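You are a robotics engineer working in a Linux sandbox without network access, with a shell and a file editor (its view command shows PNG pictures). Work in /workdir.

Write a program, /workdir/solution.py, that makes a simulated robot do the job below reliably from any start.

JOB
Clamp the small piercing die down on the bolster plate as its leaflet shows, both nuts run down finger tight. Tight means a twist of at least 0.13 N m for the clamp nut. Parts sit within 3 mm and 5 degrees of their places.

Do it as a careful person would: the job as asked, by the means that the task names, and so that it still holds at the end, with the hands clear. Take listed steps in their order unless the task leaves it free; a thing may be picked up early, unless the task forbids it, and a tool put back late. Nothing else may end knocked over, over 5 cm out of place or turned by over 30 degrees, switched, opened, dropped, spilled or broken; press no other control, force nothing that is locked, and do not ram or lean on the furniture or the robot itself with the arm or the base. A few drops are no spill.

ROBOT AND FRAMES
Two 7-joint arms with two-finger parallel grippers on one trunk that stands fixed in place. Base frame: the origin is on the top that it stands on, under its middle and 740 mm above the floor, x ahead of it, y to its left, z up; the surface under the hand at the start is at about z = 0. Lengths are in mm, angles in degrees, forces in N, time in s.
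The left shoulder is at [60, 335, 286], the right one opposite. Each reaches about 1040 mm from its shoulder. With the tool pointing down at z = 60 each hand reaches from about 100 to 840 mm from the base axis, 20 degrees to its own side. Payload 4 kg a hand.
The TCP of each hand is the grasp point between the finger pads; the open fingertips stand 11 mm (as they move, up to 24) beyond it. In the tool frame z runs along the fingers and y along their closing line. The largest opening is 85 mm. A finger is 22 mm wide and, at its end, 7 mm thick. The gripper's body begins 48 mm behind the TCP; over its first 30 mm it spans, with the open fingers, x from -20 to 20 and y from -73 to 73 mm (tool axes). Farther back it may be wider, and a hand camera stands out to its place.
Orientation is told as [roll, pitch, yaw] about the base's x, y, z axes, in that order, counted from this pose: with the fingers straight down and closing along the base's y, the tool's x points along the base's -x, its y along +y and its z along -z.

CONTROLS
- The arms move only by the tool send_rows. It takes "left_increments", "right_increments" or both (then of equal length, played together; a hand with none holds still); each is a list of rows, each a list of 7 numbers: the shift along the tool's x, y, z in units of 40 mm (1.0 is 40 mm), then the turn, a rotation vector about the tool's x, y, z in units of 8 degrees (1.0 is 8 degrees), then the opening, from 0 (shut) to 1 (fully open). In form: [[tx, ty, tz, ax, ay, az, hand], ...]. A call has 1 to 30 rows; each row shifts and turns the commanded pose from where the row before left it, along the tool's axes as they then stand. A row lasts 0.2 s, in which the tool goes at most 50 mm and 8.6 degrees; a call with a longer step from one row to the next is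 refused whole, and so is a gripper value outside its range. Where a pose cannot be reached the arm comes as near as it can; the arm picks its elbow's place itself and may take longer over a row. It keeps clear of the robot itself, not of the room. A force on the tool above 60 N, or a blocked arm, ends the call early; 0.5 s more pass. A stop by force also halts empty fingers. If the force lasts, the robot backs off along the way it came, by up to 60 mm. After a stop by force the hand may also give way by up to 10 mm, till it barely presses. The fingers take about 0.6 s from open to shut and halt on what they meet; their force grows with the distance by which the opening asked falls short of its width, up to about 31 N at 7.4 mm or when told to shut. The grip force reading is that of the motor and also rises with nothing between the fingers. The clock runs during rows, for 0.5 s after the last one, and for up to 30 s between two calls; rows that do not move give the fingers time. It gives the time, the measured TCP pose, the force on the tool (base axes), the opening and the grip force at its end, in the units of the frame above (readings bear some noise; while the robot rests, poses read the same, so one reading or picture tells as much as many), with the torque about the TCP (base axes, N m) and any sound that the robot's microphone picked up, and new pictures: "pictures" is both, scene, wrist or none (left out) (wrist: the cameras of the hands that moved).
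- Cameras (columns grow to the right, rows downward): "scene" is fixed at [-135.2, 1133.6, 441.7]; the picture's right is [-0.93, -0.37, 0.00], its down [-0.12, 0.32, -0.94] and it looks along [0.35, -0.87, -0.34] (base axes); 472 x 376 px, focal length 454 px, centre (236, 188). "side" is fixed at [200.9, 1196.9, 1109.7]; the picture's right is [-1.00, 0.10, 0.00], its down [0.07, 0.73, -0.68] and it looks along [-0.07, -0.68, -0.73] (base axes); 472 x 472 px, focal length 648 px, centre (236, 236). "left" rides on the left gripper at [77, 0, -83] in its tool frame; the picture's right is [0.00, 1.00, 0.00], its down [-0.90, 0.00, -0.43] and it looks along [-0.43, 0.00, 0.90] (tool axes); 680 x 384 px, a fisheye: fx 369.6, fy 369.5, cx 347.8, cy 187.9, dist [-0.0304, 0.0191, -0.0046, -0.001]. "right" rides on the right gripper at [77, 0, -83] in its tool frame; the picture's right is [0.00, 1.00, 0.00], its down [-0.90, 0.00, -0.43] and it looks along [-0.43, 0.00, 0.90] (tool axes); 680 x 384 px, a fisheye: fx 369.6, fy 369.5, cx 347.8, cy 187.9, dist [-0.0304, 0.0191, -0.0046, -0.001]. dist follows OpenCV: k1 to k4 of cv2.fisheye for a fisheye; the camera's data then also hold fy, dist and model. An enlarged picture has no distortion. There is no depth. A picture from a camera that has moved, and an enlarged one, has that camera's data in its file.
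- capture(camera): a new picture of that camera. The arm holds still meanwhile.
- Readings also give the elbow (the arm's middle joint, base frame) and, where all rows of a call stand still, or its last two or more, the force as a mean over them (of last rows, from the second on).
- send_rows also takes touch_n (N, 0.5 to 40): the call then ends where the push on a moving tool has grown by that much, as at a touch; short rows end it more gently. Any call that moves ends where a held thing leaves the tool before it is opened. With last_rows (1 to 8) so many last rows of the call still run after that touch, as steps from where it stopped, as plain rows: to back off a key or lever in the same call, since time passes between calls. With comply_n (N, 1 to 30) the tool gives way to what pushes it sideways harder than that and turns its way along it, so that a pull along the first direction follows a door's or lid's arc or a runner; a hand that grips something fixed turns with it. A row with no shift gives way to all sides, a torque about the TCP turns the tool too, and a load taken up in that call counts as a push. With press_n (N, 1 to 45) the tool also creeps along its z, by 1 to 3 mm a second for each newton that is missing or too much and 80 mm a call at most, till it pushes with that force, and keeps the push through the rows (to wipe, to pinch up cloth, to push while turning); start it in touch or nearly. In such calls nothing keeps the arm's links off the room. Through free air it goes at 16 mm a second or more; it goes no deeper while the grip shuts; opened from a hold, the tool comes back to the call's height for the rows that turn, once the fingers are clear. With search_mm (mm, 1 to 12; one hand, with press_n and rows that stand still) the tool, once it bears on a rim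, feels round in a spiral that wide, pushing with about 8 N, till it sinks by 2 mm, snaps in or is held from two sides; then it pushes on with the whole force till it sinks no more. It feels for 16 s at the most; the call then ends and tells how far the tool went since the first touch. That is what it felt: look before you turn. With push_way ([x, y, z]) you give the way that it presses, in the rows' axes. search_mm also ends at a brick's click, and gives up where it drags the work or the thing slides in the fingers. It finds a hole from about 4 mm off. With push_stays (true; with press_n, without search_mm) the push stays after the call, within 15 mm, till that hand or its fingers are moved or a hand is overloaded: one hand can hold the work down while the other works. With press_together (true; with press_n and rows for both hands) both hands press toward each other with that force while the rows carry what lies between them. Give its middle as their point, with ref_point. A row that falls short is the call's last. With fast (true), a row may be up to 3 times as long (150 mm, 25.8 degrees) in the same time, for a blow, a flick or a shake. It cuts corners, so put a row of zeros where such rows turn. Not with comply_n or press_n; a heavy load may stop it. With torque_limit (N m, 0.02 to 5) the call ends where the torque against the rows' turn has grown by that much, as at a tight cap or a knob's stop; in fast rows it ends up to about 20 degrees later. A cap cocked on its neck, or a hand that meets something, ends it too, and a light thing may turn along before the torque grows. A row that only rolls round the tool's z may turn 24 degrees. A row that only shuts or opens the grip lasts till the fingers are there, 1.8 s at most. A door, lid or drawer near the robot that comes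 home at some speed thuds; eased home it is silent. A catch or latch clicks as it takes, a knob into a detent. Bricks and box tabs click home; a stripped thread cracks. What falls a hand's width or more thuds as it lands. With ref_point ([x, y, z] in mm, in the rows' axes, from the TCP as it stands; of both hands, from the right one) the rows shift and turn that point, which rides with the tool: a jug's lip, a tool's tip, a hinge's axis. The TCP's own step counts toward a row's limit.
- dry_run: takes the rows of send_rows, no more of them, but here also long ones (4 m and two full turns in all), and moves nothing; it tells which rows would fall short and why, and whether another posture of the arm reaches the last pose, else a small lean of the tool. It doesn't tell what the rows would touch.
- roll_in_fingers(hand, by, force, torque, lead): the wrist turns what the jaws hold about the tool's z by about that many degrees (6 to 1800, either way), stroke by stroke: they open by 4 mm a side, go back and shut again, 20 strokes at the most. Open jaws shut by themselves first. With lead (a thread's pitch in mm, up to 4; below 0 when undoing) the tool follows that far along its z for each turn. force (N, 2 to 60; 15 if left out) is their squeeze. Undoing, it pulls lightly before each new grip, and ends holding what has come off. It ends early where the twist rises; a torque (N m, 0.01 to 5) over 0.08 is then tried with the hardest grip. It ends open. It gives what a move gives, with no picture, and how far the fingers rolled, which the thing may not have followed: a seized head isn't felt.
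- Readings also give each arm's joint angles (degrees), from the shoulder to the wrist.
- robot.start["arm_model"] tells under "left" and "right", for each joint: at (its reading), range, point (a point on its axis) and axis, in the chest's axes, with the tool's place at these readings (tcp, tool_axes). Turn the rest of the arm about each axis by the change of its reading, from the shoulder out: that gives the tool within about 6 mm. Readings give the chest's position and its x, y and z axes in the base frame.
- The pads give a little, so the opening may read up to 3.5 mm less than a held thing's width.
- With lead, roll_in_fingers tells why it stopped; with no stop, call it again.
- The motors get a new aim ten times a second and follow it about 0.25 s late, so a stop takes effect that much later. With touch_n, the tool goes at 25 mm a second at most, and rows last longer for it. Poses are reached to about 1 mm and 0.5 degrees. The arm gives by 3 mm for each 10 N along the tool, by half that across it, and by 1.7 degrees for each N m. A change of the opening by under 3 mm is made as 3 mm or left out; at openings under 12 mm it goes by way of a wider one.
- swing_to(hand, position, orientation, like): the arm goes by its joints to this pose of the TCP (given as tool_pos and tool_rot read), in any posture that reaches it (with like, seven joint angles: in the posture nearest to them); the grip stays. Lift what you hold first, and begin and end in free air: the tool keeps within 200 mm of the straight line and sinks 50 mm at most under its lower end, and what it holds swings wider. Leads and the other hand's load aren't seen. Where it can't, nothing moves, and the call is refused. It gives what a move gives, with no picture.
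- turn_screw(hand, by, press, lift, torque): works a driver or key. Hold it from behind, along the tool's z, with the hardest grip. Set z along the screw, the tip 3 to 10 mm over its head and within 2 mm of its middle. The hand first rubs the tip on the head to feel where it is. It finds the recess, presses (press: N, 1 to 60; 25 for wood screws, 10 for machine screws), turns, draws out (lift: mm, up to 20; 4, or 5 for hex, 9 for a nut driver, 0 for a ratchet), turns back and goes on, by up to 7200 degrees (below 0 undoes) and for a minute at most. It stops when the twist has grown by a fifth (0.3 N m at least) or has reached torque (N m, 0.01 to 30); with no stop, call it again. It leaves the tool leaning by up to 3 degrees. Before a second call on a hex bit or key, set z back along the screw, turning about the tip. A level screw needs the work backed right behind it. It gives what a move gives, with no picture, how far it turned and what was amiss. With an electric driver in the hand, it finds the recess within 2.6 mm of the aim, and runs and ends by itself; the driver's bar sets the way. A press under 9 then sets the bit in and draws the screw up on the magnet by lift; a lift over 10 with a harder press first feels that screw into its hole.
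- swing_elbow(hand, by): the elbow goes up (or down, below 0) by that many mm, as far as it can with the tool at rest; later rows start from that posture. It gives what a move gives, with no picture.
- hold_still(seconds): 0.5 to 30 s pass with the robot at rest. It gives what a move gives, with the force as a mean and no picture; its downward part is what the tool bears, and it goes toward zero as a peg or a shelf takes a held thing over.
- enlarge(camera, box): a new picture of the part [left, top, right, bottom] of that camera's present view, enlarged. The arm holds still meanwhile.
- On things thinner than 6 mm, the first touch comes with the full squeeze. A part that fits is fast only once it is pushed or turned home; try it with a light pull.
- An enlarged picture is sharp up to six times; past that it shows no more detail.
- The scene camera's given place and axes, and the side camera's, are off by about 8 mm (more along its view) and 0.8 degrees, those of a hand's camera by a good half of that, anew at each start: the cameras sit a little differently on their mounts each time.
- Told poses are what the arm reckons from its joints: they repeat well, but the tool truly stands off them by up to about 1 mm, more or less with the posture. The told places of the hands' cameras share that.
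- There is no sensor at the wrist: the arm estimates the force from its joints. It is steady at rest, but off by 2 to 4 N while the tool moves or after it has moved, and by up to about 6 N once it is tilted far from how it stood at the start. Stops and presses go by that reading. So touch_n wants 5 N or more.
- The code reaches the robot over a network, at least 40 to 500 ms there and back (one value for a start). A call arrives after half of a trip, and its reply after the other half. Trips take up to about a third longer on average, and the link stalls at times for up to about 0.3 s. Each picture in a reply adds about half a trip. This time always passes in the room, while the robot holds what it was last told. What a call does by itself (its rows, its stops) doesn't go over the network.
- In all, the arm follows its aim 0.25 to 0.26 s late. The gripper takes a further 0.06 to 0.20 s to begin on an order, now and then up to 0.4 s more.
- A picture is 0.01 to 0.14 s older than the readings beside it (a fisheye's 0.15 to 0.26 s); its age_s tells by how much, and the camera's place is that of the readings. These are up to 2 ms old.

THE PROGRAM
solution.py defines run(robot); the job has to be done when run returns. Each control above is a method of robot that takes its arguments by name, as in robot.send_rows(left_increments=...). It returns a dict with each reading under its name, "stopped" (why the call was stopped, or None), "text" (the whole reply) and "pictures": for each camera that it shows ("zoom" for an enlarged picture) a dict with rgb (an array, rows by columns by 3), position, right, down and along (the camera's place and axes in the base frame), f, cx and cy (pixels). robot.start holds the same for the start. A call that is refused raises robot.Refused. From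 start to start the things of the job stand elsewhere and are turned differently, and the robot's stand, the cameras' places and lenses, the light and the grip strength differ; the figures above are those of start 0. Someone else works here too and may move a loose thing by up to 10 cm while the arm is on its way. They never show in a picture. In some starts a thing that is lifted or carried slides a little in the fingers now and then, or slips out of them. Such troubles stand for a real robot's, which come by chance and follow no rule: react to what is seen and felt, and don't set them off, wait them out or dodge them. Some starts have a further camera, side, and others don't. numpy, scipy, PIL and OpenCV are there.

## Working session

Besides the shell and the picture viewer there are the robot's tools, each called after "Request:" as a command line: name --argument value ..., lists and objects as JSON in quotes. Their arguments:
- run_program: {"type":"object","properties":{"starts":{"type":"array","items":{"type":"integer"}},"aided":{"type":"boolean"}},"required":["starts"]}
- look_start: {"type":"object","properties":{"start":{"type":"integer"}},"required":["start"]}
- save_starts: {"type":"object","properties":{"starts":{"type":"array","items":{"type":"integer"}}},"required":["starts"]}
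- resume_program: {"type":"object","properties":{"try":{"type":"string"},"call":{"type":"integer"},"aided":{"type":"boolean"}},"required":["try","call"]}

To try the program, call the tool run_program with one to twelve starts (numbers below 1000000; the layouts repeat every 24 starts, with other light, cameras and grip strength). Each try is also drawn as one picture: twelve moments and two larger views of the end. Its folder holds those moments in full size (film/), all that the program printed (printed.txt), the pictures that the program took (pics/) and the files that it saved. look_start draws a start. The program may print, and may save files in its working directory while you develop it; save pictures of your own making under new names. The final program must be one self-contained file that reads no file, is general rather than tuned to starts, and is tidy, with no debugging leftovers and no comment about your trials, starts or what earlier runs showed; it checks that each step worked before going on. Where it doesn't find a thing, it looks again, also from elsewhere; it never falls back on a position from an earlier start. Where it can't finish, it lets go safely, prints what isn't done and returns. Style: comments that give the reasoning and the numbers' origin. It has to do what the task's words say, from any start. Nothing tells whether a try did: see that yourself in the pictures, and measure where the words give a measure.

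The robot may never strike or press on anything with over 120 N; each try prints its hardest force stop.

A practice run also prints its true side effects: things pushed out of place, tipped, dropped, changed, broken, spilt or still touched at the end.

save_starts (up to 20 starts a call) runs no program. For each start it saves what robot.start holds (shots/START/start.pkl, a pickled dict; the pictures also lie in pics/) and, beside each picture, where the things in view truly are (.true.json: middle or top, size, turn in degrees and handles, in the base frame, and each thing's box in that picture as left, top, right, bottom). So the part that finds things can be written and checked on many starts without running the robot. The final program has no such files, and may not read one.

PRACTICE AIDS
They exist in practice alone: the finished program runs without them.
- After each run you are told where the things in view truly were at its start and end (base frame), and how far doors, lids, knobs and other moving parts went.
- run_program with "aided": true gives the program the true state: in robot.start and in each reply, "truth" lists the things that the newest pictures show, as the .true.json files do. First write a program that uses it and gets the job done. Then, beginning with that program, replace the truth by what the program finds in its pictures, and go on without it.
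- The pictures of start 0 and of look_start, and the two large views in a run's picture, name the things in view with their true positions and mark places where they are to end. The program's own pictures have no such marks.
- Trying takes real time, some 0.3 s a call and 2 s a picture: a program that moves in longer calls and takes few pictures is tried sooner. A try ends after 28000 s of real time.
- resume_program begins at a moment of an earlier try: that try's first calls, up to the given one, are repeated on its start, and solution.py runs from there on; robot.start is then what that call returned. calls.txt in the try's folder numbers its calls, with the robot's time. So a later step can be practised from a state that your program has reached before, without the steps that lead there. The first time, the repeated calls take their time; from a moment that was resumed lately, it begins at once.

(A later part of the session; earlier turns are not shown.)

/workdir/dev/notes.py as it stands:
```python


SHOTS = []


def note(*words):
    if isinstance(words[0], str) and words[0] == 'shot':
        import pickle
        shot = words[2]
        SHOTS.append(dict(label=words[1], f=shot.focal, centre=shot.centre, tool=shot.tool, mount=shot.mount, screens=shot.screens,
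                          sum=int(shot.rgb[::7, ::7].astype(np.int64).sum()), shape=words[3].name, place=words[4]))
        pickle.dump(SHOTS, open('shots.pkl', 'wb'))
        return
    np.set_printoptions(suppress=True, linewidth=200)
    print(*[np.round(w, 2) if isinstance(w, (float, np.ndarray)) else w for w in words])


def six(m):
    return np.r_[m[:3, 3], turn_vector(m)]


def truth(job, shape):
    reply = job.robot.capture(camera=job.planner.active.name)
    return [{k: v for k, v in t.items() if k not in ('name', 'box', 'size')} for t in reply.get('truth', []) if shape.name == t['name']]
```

```bash
cd /workdir && wc -l src/*.py dev/*.py && cat dev/build.sh
```

```text
   152 src/a_geometry.py
   134 src/b_shapes.py
   232 src/c_vision.py
   258 src/d_arm.py
   158 src/e_bench.py
   181 src/f_plan.py
   450 src/g_job.py
    50 dev/base.py
     1 dev/c14.py
    15 dev/e1.py
    22 dev/e2.py
    10 dev/e3.py
     8 dev/e4.py
    21 dev/e5.py
    41 dev/e6.py
    24 dev/e7.py
    70 dev/geo.py
    47 dev/geo_b.py
    41 dev/geo_p.py
    36 dev/load.py
    14 dev/mont.py
    24 dev/notes.py
     9 dev/resume.py
    13 dev/sum.py
    14 dev/t.py
     8 dev/t1.py
    22 dev/t10.py
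    12 dev/t11.py
    22 dev/t12.py
    16 dev/t13.py
     9 dev/t14.py
     8 dev/t15.py
    20 dev/t16.py
     9 dev/t17.py
    33 dev/t18.py
    22 dev/t19.py
    17 dev/t2.py
     9 dev/t3.py
    24 dev/t4.py
    50 dev/t5.py
     8 dev/t6.py
    19 dev/t7.py
    16 dev/t8.py
     9 dev/t9.py
    17 dev/tri.py
  2375 total
#!/bin/bash
# dev build: with notes.  'final' strips the note() lines.
cd /workdir
if [ "$1" == final ]; then cat src/[a-z]_*.py | grep -v '^ *note(' > solution.py; else cat src/[a-z]_*.py dev/notes.py "$@" > solution.py; fi
```

```bash
cd /workdir && cat src/a_geometry.py src/b_shapes.py
```

```text
"""Clamp the piercing die on the bolster plate, in the order of the leaflet.

Everything is found with the hand cameras by fitting the known outlines of the
parts to edges in the pictures.  Lengths are in mm, angles in degrees, forces
in N; a pose is a 4 x 4 matrix, in the base frame unless said otherwise.
"""
import contextlib
import itertools

import cv2
import numpy as np
from scipy.spatial.transform import Rotation

inv, norm = np.linalg.inv, np.linalg.norm


class Trouble(Exception):
    """A step has not worked; the message says what was seen or felt."""


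# ---------------------------------------------------------------- geometry

def pose(position=(0, 0, 0), rotation=np.eye(3)):
    matrix = np.eye(4)
    matrix[:3, :3], matrix[:3, 3] = rotation, position
    return matrix


def turn(vector):
    return Rotation.from_rotvec(vector, degrees=True).as_matrix()


def turn_vector(rotation):
    return Rotation.from_matrix(rotation[:3, :3]).as_rotvec(degrees=True)


def flat(x=0.0, y=0.0, z=0.0, yaw=0.0):
    return pose((x, y, z), turn([0, 0, yaw]))


def nudge(six):
    """A small change of pose: three shifts and a rotation vector."""
    return pose(six[:3], turn(six[3:6]))


def raised(matrix, height):
    return flat(z=height) @ matrix


def apply(matrix, points):
    return np.asarray(points, float) @ matrix[:3, :3].T + matrix[:3, 3]


def yaw_of(matrix):
    return np.degrees(np.arctan2(matrix[1, 0], matrix[0, 0]))


def tilt_of(matrix):
    """Angle between the z axis of a pose and the vertical."""
    return np.degrees(np.arccos(min(1.0, abs(matrix[2, 2]))))


def apart(first, second):
    """Distance between two poses as seen from above."""
    return norm(first[:2, 3] - second[:2, 3])


def wrap(angle, period=360.0):
    return (angle + period / 2) % period - period / 2


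# Outlines are arrays of rows [x, y, z, tx, ty, tz]: points with their tangents.

def line(start, end, spacing=2.0):
    start, end = np.array(start, float), np.array(end, float)
    length = norm(end - start)
    count = max(1, round(length / spacing))
    points = start + np.outer((np.arange(count) + 0.5) / count, end - start)
    return np.c_[points, np.tile((end - start) / length, (count, 1))]


def arc(x, y, z, radius, first=0.0, last=360.0, spacing=1.2):
    count = round(np.radians(last - first) * radius / spacing)
    angle = np.radians(first + (last - first) * (np.arange(count) + 0.5) / count)
    cos, sin, zero = np.cos(angle), np.sin(angle), np.zeros(count)
    return np.c_[x + radius * cos, y + radius * sin, z + zero, -sin, cos, zero]


def polygon(corners, z, spacing=2.0):
    return np.vstack([line((*a, z), (*b, z), spacing)
                      for a, b in zip(corners, np.roll(corners, -1, axis=0))])


def uprights(corners, bottom, top, spacing=2.0):
    return np.vstack([line((*corner, bottom), (*corner, top), spacing) for corner in corners])


def wall(corners, bottom, top, chamfer, spacing=2.0):
    """The three edges that a chamfered wall shows from above; corners(inset) gives its outline."""
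    return np.vstack([polygon(corners(inset), z, spacing)
                      for inset, z in ((chamfer, top), (0, top - chamfer), (0, bottom + chamfer))])


def rim(x, y, radius, top, chamfer, spacing=1.2):
    """The two edges of a chamfered hole, or of a round top if the chamfer is below 0."""
    return np.vstack([arc(x, y, top, radius + chamfer, spacing=spacing),
                      arc(x, y, top - abs(chamfer), radius, spacing=spacing)])


def oblong(half_x, half_y, cut=0.0):
    """Corners of a rectangle, anticlockwise, with its corners cut off if asked."""
    if not cut:
        return np.array([(half_x, half_y), (-half_x, half_y), (-half_x, -half_y), (half_x, -half_y)])
    half = [(half_x, half_y - cut), (half_x - cut, half_y), (cut - half_x, half_y), (-half_x, half_y - cut)]
    return np.vstack([half, -np.array(half)])


def regular(radius, sides=16):
    angle = np.radians(np.arange(sides) * 360.0 / sides)
    return radius * np.c_[np.cos(angle), np.sin(angle)]


def prism(corners, bottom, top, at=(0, 0)):
    """A convex upright solid as rows [nx, ny, nz, d]; inside, n . p <= d."""
    corners = np.asarray(corners, float) + at
    side = np.roll(corners, -1, axis=0) - corners
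    normals = side[:, ::-1] * [1, -1] / norm(side, axis=1)[:, None]
    walls = np.c_[normals, np.zeros(len(corners)), (normals * corners).sum(axis=1)]
    return np.vstack([walls, [0, 0, 1, top], [0, 0, -1, -bottom]])


def moved_solids(matrix, solids):
    moved = []
    for solid in solids:
        normals = solid[:, :3] @ matrix[:3, :3].T
        moved.append(np.c_[normals, solid[:, 3] + normals @ matrix[:3, 3]])
    return moved


def hidden(points, eye, solids, margin):
    """Which points an eye cannot see for the solids, each grown by the margin."""
    blocked = np.zeros(len(points), bool)
    for solid in solids:
        room = solid[:, 3] + margin - points @ solid[:, :3].T
        rate = (eye - points) @ solid[:, :3].T
        share = room / np.where(abs(rate) < 1e-9, 1e-9, rate)
        enters = np.where(rate <= -1e-9, share, 0).max(axis=1)
        leaves = np.where(rate > -1e-9, share, 1).min(axis=1)
        blocked |= enters < leaves
    return blocked


# ---------------------------------------------------------------- the things

class Shape:
    """A thing in its own frame: origin under its middle, x along it, z up.

    edges   the outlines that show in a picture; those at the height `level` are searched for
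    posts   upright cylinders (x, y, radius, bottom, top), whose outline depends on the eye
    solids  convex bodies that hide what lies behind them
    size    length, width and height
    period  the turn after which it looks the same (0: round)
    hue     the colour of its top, and `paint`, some points that have that colour
    grips   (direction of closing, width there) for each way to take it
    tip     height of the fingertips over its foot in a grip
    """

    def __init__(self, name, size, period, level, edges, solids, paint, hue="grey",
                 posts=(), grips=(), tip=0.0):
        self.name, self.size, self.period, self.level = name, np.array(size, float), period, level
        self.edges, self.solids, self.posts = np.vstack(edges), solids, posts
        self.hue, self.paint, self.grips, self.tip = hue, paint[:, :3], grips, tip
        self.radius = norm(self.size[:2]) / 2 if period else self.size[0] / 2
        self.height = self.size[2]
        self.middle = np.array([0, 0, self.height / 2])
        self.corners = self.middle + self.size * list(itertools.product((-0.5, 0.5), repeat=3))

    def outline(self, eye):
        """The edges that an eye at this point of the thing's frame can see."""
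        edges = [self.edges]
        for x, y, radius, bottom, top in self.posts:
            away = eye[:2] - (x, y)
            spread = np.arccos(min(1.0, radius / norm(away)))
            for angle in np.arctan2(away[1], away[0]) + np.array([spread, -spread]):
                foot = (x + radius * np.cos(angle), y + radius * np.sin(angle))
                edges.append(line((*foot, bottom), (*foot, top)))
        edges = np.vstack(edges)
        return edges[~hidden(edges[:, :3], eye, self.solids, -0.7)]

    def spheres(self, place):
        """Its top edges as spheres of no size, for keeping the hand clear of it."""
        points = apply(place, self.edges[self.edges[:, 2] > self.level - 2][::2, :3])
        return np.c_[points, np.zeros(len(points))]


def hairpin(inset):
    """Corners of a strap: two legs of 10 mm with a slot of 14 mm between them, and the bend at +x."""
    outer, inner = (regular(radius)[np.r_[12:16, 0:5]] + (38, 0) for radius in (17 - inset, 7 + inset))
    end = inset - 55
    return np.vstack([(end, inset - 17), outer, (end, 17 - inset), (end, 7 + inset), inner[::-1], (end, -7 - inset)])


# All sizes are those of the real parts.  Both edges of each chamfer are given: with
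# only one, a part seems larger or smaller, and so nearer or farther, than it is.
SIGNS = [(a, b) for a in (1, -1) for b in (1, -1)]
PLATE_TOP, DOWEL_TOP, STUD_TOP = 24.0, 62.0, 101.0
DOWEL_X, DOWEL_Y, STUD_X, RING_X = 36.0, 20.0, 82.0, 140.0
PITCH = 1.75                           # M12 studs

BOLSTER = Shape(
    "bolster plate", (340, 120, PLATE_TOP), 180, PLATE_TOP,
    edges=[polygon(oblong(169.3, 26.15) + (0, side * 33.15), PLATE_TOP, 4.0) for side in (1, -1)]
    + [arc(a * RING_X, 0, PLATE_TOP, radius, 90 * b - 62, 90 * b + 62, 2.5)
       for a, b in SIGNS for radius in (20.4, 23.55)]
    + [arc(a * DOWEL_X, b * DOWEL_Y, DOWEL_TOP, 2.3) for a, b in SIGNS]
    + [arc(a * STUD_X, 0, STUD_TOP, 4.95) for a in (1, -1)],
    solids=[prism(regular(4), PLATE_TOP, DOWEL_TOP - 3, (a * DOWEL_X, b * DOWEL_Y)) for a, b in SIGNS]
    + [prism(regular(6), PLATE_TOP, STUD_TOP - 1, (a * STUD_X, 0)) for a in (1, -1)],
    paint=polygon(oblong(100, 45), PLATE_TOP, 20),
    posts=[(a * DOWEL_X, b * DOWEL_Y, 3.95, PLATE_TOP + 4, DOWEL_TOP - 6) for a, b in SIGNS]
    + [(a * STUD_X, 0, 5.9, PLATE_TOP + 4, STUD_TOP - 3) for a in (1, -1)])

RISER = Shape(
    "riser block", (68, 22, 26), 180, 26,
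    edges=[wall(lambda inset: oblong(34 - inset, 11 - inset), 0, 26, 0.5), uprights(oblong(34, 11), 1, 25),
           rim(DOWEL_Y, 0, 4.4, 26, 0.5), rim(-DOWEL_Y, 0, 4.4, 26, 0.5)],
    solids=[prism(oblong(34, 11), 0, 26)], paint=polygon(oblong(30, 7.5), 26, 5),
    grips=[(90, 22), (270, 22), (0, 68), (180, 68)], tip=4)

DIE = Shape(
    "piercing die", (124, 56, 29), 180, 12,
    edges=[wall(lambda inset: oblong(62 - inset, 28 - inset, 3), 0, 12, 0.5),
           wall(lambda inset: oblong(27 - inset, 25 - inset, 2), 11.5, 29, 0.5), rim(0, 0, 7.8, 29, 0.5)]
    + [rim(a * DOWEL_X, b * DOWEL_Y, 4.4, 12, 0.5) for a, b in SIGNS]
    + [rim(a * 18, b * 16, 3.4, 29, 0.5) for a, b in SIGNS],
    solids=[prism(oblong(62, 28), 0, 12), prism(oblong(27, 25), 0, 29)],
    hue="yellow", paint=np.vstack([arc(x, 0, 12, 8, spacing=4) for x in (50, -50)]),
    grips=[(90, 50), (270, 50), (0, 54), (180, 54)], tip=14)      # by the block, over the shoe

HEEL = Shape(
    "heel block", (36, 36, 38), 0, 37,
    edges=[rim(0, 0, 18, 38, -1), arc(0, 0, 1, 18)],
    solids=[prism(regular(18, 24), 0, 37)], posts=[(0, 0, 18, 3, 35)],
    hue="red", paint=arc(0, 0, 38, 12, spacing=4),
    grips=[(angle, 36) for angle in range(0, 360, 15)], tip=10)

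STRAP = Shape(
    "hairpin strap", (110, 34, 12), 360, 12,
    edges=[wall(hairpin, 0, 12, 0.8)],
    solids=[prism(oblong(49, 5), -1, 12, (-6, y)) for y in (12, -12)]
    + [prism(regular(5, 8), -1, 12, at) for at in arc(38, 0, 0, 12, -90, 90, 4)[:, :2]],
    paint=polygon(oblong(45, 12), 12, 10),
    grips=[(90, 34), (270, 34)], tip=1.5)

WASHER = Shape(
    "clamp washer", (32, 32, 6), 0, 6,
    edges=[rim(0, 0, 16, 6, -0.4), rim(0, 0, 6.5, 6, 0.4, 0.8), arc(0, 0, 0.4, 16)],
    solids=[prism(regular(16, 24), 0, 6)], paint=arc(0, 0, 6, 11, spacing=4),
    grips=[(angle, 32) for angle in range(0, 360, 15)], tip=1)

NUT = Shape(
    "clamp nut", (22, 19, 18), 60, 18,                            # a corner is at +x
    edges=[wall(lambda inset: regular(11 - 1.15 * inset, 6), 0, 18, 1.05, 1.2), rim(0, 0, 6.3, 18, 1.05, 0.8),
           uprights(regular(11, 6), 1, 17, 1.2)],
    solids=[prism(regular(10.97, 6), 0, 16.6)], hue="yellow", paint=arc(0, 0, 18, 8.3, spacing=3),
    # Across the flats, or somewhat askew where there is no room for that.
    grips=[(angle, 21.94 * np.cos(np.radians(wrap(angle, 60)))) for angle in range(0, 360, 10) if angle % 60],
    tip=3)

# Each washer lies on a rib of this rest, so that fingers can reach below it.
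REST = Shape(
    "washer rest", (100, 40, 12), 180, 12,
    edges=[polygon(oblong(7, 20) + (x, 0), 12, 1.0) for x in (27, -27)],
    solids=[prism(oblong(7, 20), 0, 12, (x, 0)) for x in (27, -27)], paint=arc(0, 0, 4, 8))
REST_FLOOR, RIB_SPACING = 4.0, 54.0

# The sheet of the job next door overhangs its stand at the height of the hand's knuckles.
BLANK = Shape(
    "trial blank", (185, 120, 41), 180, 41,
    edges=[polygon(oblong(92.5, 60), 41, 4.0)], solids=[prism(oblong(92.5, 60), 0, 41)],
    paint=polygon(oblong(70, 40), 41, 20))

# The leaflet is a board that leans back from its foot.
LEAFLET_WIDTH, LEAFLET_DEPTH, LEAFLET_HEIGHT = 420.0, 193.0, 265.0
```

```bash
cd /workdir && cat src/c_vision.py
```

```text
# ---------------------------------------------------------------- seeing

# Brightness, red against green and yellow against blue.  The bench is green and the
# steel is not, so the second finds edges where both are equally bright.
OPPONENTS = np.array([[0.58, 1.75, 0.5], [0.58, -1.75, 0.5], [0.58, 0.0, -1.0]], np.float32)


class Shot:
    """An enlarged picture (a plain pinhole view) and where the hand stood for it."""

    def __init__(self, picture, tool, mount, fingers):
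        self.rgb = picture["rgb"].astype(np.float32)
        # The lens blurs light, not pixel values: only in linear light is an edge where it is steepest.
        self.light = cv2.GaussianBlur((self.rgb / 255) ** 2.2, (0, 0), 1.0) @ OPPONENTS
        self.focal = picture["f"]
        self.centre = np.array([picture["cx"], picture["cy"]]) - 0.5    # counted from pixel middles
        self.tool, self.mount = tool, mount
        self.screens = moved_solids(tool, fingers)      # whatever is known to block the view

    @property
    def camera(self):
        return self.tool @ self.mount

    def pixels(self, seen):
        """Pixels of points given in the camera's frame."""
        return self.centre + self.focal * seen[..., :2] / np.maximum(seen[..., 2:], 1.0)

    def inside(self, pixels, border):
        return ((pixels > border) & (pixels < np.array(self.rgb.shape[1::-1]) - 1 - border)).all(axis=-1)

    def grain(self, point):
        """Millimetres to a pixel at a point."""
        return max(apply(inv(self.camera), point)[2], 60.0) / self.focal

    def plan_view(self, level, low, high, step):
        """The picture laid out on a level plane (rows along y), and where that is valid."""
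        x, y = np.meshgrid(np.arange(low[0], high[0], step), np.arange(low[1], high[1], step))
        points = np.dstack([x, y, np.full(x.shape, level)])
        pixels = self.pixels(apply(inv(self.camera), points)).astype(np.float32)
        blur = max(0.6, 0.45 * step / self.grain(points[len(x) // 2, x.shape[1] // 2]))
        view = cv2.remap(cv2.GaussianBlur(self.rgb, (0, 0), blur), pixels, None, cv2.INTER_LINEAR)
        some = points[::4, ::4]
        free = ~hidden(some.reshape(-1, 3), self.camera[:3, 3], self.screens, 1.5).reshape(some.shape[:2])
        free = np.kron(free, np.ones((4, 4), bool))[:len(x), :x.shape[1]]
        return view, free & self.inside(pixels, 2) & (norm(points - self.camera[:3, 3], axis=2) < 620)

    def hues(self, points):
        """The colour at each point that is in view: "red", "yellow" or "grey"."""
        pixels = self.pixels(apply(inv(self.camera), points))
        pixels = pixels[self.inside(pixels, 0) & ~hidden(points, self.camera[:3, 3], self.screens, 0)]
        red, green, blue = np.log(self.rgb[tuple(np.round(pixels[:, ::-1]).astype(int).T)] + 6).T
        # Paint and brass have about twice as much red as blue, or 1.5 times in glare; no colour
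        # cast comes near that.  Green goes with the blue in red paint, with the red in the others.
        return np.where(red - blue < 0.33, "grey", np.where(red - green > 1.5 * (green - blue), "red", "yellow"))

    def edges_across(self, pixels, normals, reach):
        """Along each normal: the offset in pixels of the best edge within reach, and its strength."""
        offsets = np.arange(-reach - 1, reach + 1.01, 0.5)
        tangents = normals[:, ::-1] * [1, -1]
        across = pixels[:, None] + normals[:, None] * offsets[:, None]
        profile = np.mean([cv2.remap(self.light, (across + k * tangents[:, None]).astype(np.float32),
                                     None, cv2.INTER_CUBIC) for k in (-2, 0, 2)], axis=0)
        slope = norm(profile[:, 2:] - profile[:, :-2], axis=2)
        before, middle, after = slope[:, :-2], slope[:, 1:-1], slope[:, 2:]
        # Steps are weighed against the brightness, so that edges in shadow count too.
        peaks = middle * ((middle > before) & (middle >= after)) / (abs(profile[:, 2:-2, 0]) + 0.01) ** 0.75
        offsets = offsets[2:-2]
        best = np.arange(len(peaks)), np.argmax(peaks * np.exp(-(offsets / reach) ** 2), axis=1)
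        bend = np.minimum(before[best] - 2 * middle[best] + after[best], -1e-9)
        return offsets[best[1]] + np.clip(0.25 * (before[best] - after[best]) / bend, -0.5, 0.5), peaks[best]


def edge_field(view, valid):
    """Edge directions as doubled angles: unit length at clear edges of either sign, else short.

    Steel shows dark or bright as the glare falls, so only directions can be relied on.
    """
    image = np.log(view + 12) @ OPPONENTS
    dx, dy = (cv2.Sobel(image, cv2.CV_32F, *order) / 8 for order in ((1, 0), (0, 1)))
    field = np.dstack([(dx * dx - dy * dy).sum(axis=2), 2 * (dx * dy).sum(axis=2)])
    power = norm(field, axis=2)
    valid = cv2.erode(valid.astype(np.uint8), np.ones((3, 3))) > 0
    floor = max(6 * np.median(power[valid]), 4e-4) if valid.any() else 1.0     # well over the grain
    return (field * (valid / (power + floor))[..., None]).astype(np.float32)


def search(shot, shape, low, high, step, floor=0.0, count=4):
    """The best places of an upright shape with its middle between two corners: [(score, pose)]."""
    pad = int(shape.radius / step) + 3
    low, high = np.array(low, float), np.array(high, float)
    field = edge_field(*shot.plan_view(floor + shape.level, low - pad * step, high + pad * step, step))
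    edges = shape.edges[abs(shape.edges[:, 2] - shape.level) < 0.3]
    # Each turn tried moves the far end by at most two grid steps from the one before.
    turns = np.linspace(0, shape.period, int(np.radians(shape.period) * shape.radius / (2 * step)) + 1, False)
    score = np.full(np.array(field.shape[:2]) - 2 * pad, -1.0, np.float32)
    yaws, found = np.zeros_like(score), []
    for yaw in turns:
        points, tangents = apply(flat(yaw=yaw), edges[:, :3]), apply(flat(yaw=yaw), edges[:, 3:])
        doubled = 2 * np.arctan2(tangents[:, 0], -tangents[:, 1])
        template = np.zeros((2 * pad + 1, 2 * pad + 1, 2), np.float32)
        cells = np.round(points[:, :2] / step).astype(int) + pad
        np.add.at(template, (cells[:, 1], cells[:, 0]), np.c_[np.cos(doubled), np.sin(doubled)] / len(edges))
        match = cv2.matchTemplate(field, template, cv2.TM_CCORR)
        yaws[match > score] = yaw
        score = np.maximum(score, match)
    for _ in range(count):
        row, column = np.unravel_index(np.argmax(score), score.shape)
        found.append((float(score[row, column]), flat(*(low + step * np.array([column, row])), floor,
                                                      yaws[row, column])))
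        cv2.circle(score, (int(column), int(row)), int(0.45 * shape.size[1] / step) + 1, -1.0, -1)
    return found


def align(shots, shape, arrange, spread, reaches):
    """Fit a shape's outline to the edges in some shots.

    arrange(x, shot) gives the poses of thing and camera for the unknowns x, which start
    at zero and are expected within `spread`.  Edges are sought within each of the
    `reaches` (mm) in turn.  Returns x and the share of the outline that found an edge.
    """
    spread = np.array(spread, float)
    x = np.zeros(len(spread))

    def project(x, shot, points):
        thing, camera = arrange(x, shot)
        return shot.pixels(apply(inv(camera) @ thing, points))

    for reach in reaches:
        slopes, misses, scales, tried = [], [], [], 0
        for shot in shots:
            thing, camera = arrange(x, shot)
            edges = shape.outline(apply(inv(thing), camera[:3, 3]))
            grain = shot.grain(apply(thing, shape.middle))
            span = float(np.ceil(max(2.0, reach / grain)))
            edges = edges[shot.inside(project(x, shot, edges[:, :3]), span + 4)
                          & ~hidden(apply(thing, edges[:, :3]), camera[:3, 3], shot.screens, 0.6)]
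            if not len(edges):
                continue
            pixels = project(x, shot, edges[:, :3])
            normals = (project(x, shot, edges[:, :3] + 0.1 * edges[:, 3:]) - pixels)[:, ::-1] * [1, -1]
            normals /= norm(normals, axis=1)[:, None] + 1e-9
            offset, strength = shot.edges_across(pixels, normals, span)
            clear = strength > 0.03
            slope = [((project(x + 0.01 * unit, shot, edges[:, :3]) - pixels) * normals).sum(axis=1) * 100
                     for unit in np.eye(len(x))]
            # An edge is good to half a pixel or half its chamfer, whichever is more.
            noise = max(0.5, 0.25 / grain)
            slopes.append(np.transpose(slope)[clear] / noise)
            misses.append(offset[clear] / noise)
            scales.append(np.full(clear.sum(), max(1.0, span / noise / 3)))
            tried += len(edges)
        if tried < 12:
            return x, 0.0
        slopes, misses, scales = np.vstack(slopes), np.concatenate(misses), np.concatenate(scales)
        change = np.zeros(len(x))
        for _ in range(6):
            # Outliers fade out, and neighbours err alike, so about eight points count as one.
            weight = 1 / (1 + ((misses - slopes @ change) / scales) ** 2) ** 2 / (8 * scales ** 2)
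            change = np.linalg.solve(slopes.T * weight @ slopes + np.diag(spread ** -2.0),
                                     slopes.T * weight @ misses - x / spread ** 2)
        x = x + change
    return x, float((abs(misses - slopes @ change) < 1.8).sum() / tried)


NARROWING = (3, 2, 1.2, 0.8, 0.4)           # down to less than the width of a chamfer


def refine(shots, shape, guess, spread, reaches=NARROWING):
    """The pose of a thing near a guess, and the share of its outline that was seen there."""
    middle = pose(shape.middle)
    x, share = align(shots, shape, lambda x, shot: (guess @ middle @ nudge(x) @ inv(middle), shot.camera),
                     spread, reaches)
    return guess @ middle @ nudge(x) @ inv(middle), share


ON_TABLE = (3, 3, 0.01, 0.01, 0.01, 4)      # spread of a pose that is known to stand level
ANYHOW = (4, 4, 6, 8, 8, 4)                 # and of one that may have fallen on something


def best_fit(shots, shape, guess, spread=ON_TABLE, reaches=NARROWING):
    """Like refine.  A strap's top can be as dull as the bench, and the search then takes its
    lower edges for its upper ones; so it is also tried a little aside, and end for end."""
    guesses = [guess]
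    if shape is STRAP:
        guesses = [guess @ flat(x, y, 0, yaw) for yaw in (0, 180)
                   for x, y in ((0, 0), (0, 8), (0, -8), (8, 0), (-8, 0))]
    return max((refine(shots, shape, guess, spread, reaches) for guess in guesses), key=lambda fit: fit[1])


def right_colour(shot, shape, place):
    """Whether a thing there has the shape's colour, and a coloured one ends where it should."""
    own = shot.hues(apply(place, shape.paint))
    if not len(own) or (own == shape.hue).mean() < 0.6:
        return False
    around = shot.hues(apply(place, arc(0, 0, shape.level, 1.6 * shape.radius + 6, spacing=6)[:, :3]))
    return shape.hue == "grey" or (around == shape.hue).sum() < 0.4 * len(around)


def find_leaflet(shots):
    """The middle of the leaflet's foot, x pointing behind it: a white strip that ends at dark bench."""
    step, pad = 3.0, np.array([24, 90])
    low, high = np.array([400.0, 0.0]), np.array([620.0, 420.0])
    views = [shot.plan_view(2.0, low - pad * step, high + pad * step, step) for shot in shots]
    white = sum(valid * np.clip(np.log(view.min(axis=2) / 60 + 0.01), 0, 0.8) for view, valid in views)
    white = (white / np.maximum(sum(valid for _, valid in views), 1)).astype(np.float32)
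    grid = np.dstack(np.meshgrid(*(step * np.arange(-n, n + 1) for n in pad), 0))
    best = (-np.inf, None)
    for yaw in np.arange(-14, 14.1, 1.0):
        x, y, _ = np.moveaxis(abs(apply(flat(yaw=-yaw), grid) * [1, 1, 0] + [100, 0, 0]), 2, 0)
        behind, before, within = abs(x - 106) < 5, abs(x - 94) < 5, y < LEAFLET_WIDTH / 2
        template = (behind & within) * 1.0 - (before & within) - (behind & ~within & (y < 250))
        _, score, _, cell = cv2.minMaxLoc(cv2.matchTemplate(
            white, (template / (behind & within).sum()).astype(np.float32), cv2.TM_CCORR))
        best = max(best, (score, flat(*(low + step * np.array(cell)), 0, yaw)), key=lambda pair: pair[0])
    return best


def calibrate(shots, guess):
    """The camera's place on the hand and the bolster's pose, from views of it at several yaws.

    An error of the mount turns with the hand, an error of the bolster's pose does not.
    Returns both and the share of the outline that fits them.
    """
    finds = [search(shot, BOLSTER, guess[:2, 3] - 24, guess[:2, 3] + 24, 2.0, count=1)[0][1] for shot in shots]
    yaw = yaw_of(guess) + np.median([wrap(yaw_of(find) - yaw_of(guess), 180) for find in finds])
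    guess = flat(*np.mean(finds, axis=0)[:2, 3], 0, yaw)
    spread = (4, 4, 4, 0.6, 0.6, 0.6) + (3, 3, 0.3, 0.1, 0.1, 1.5)      # the bench top is at z = 0
    x, share = align(shots, BOLSTER, lambda x, shot: (guess @ nudge(x[6:]), shot.tool @ CAMERA @ nudge(x[:6])),
                     spread, (9, 7, 5, 4, 3, 2, 1.2, 0.8))
    return CAMERA @ nudge(x[:6]), guess @ nudge(x[6:]), share
```

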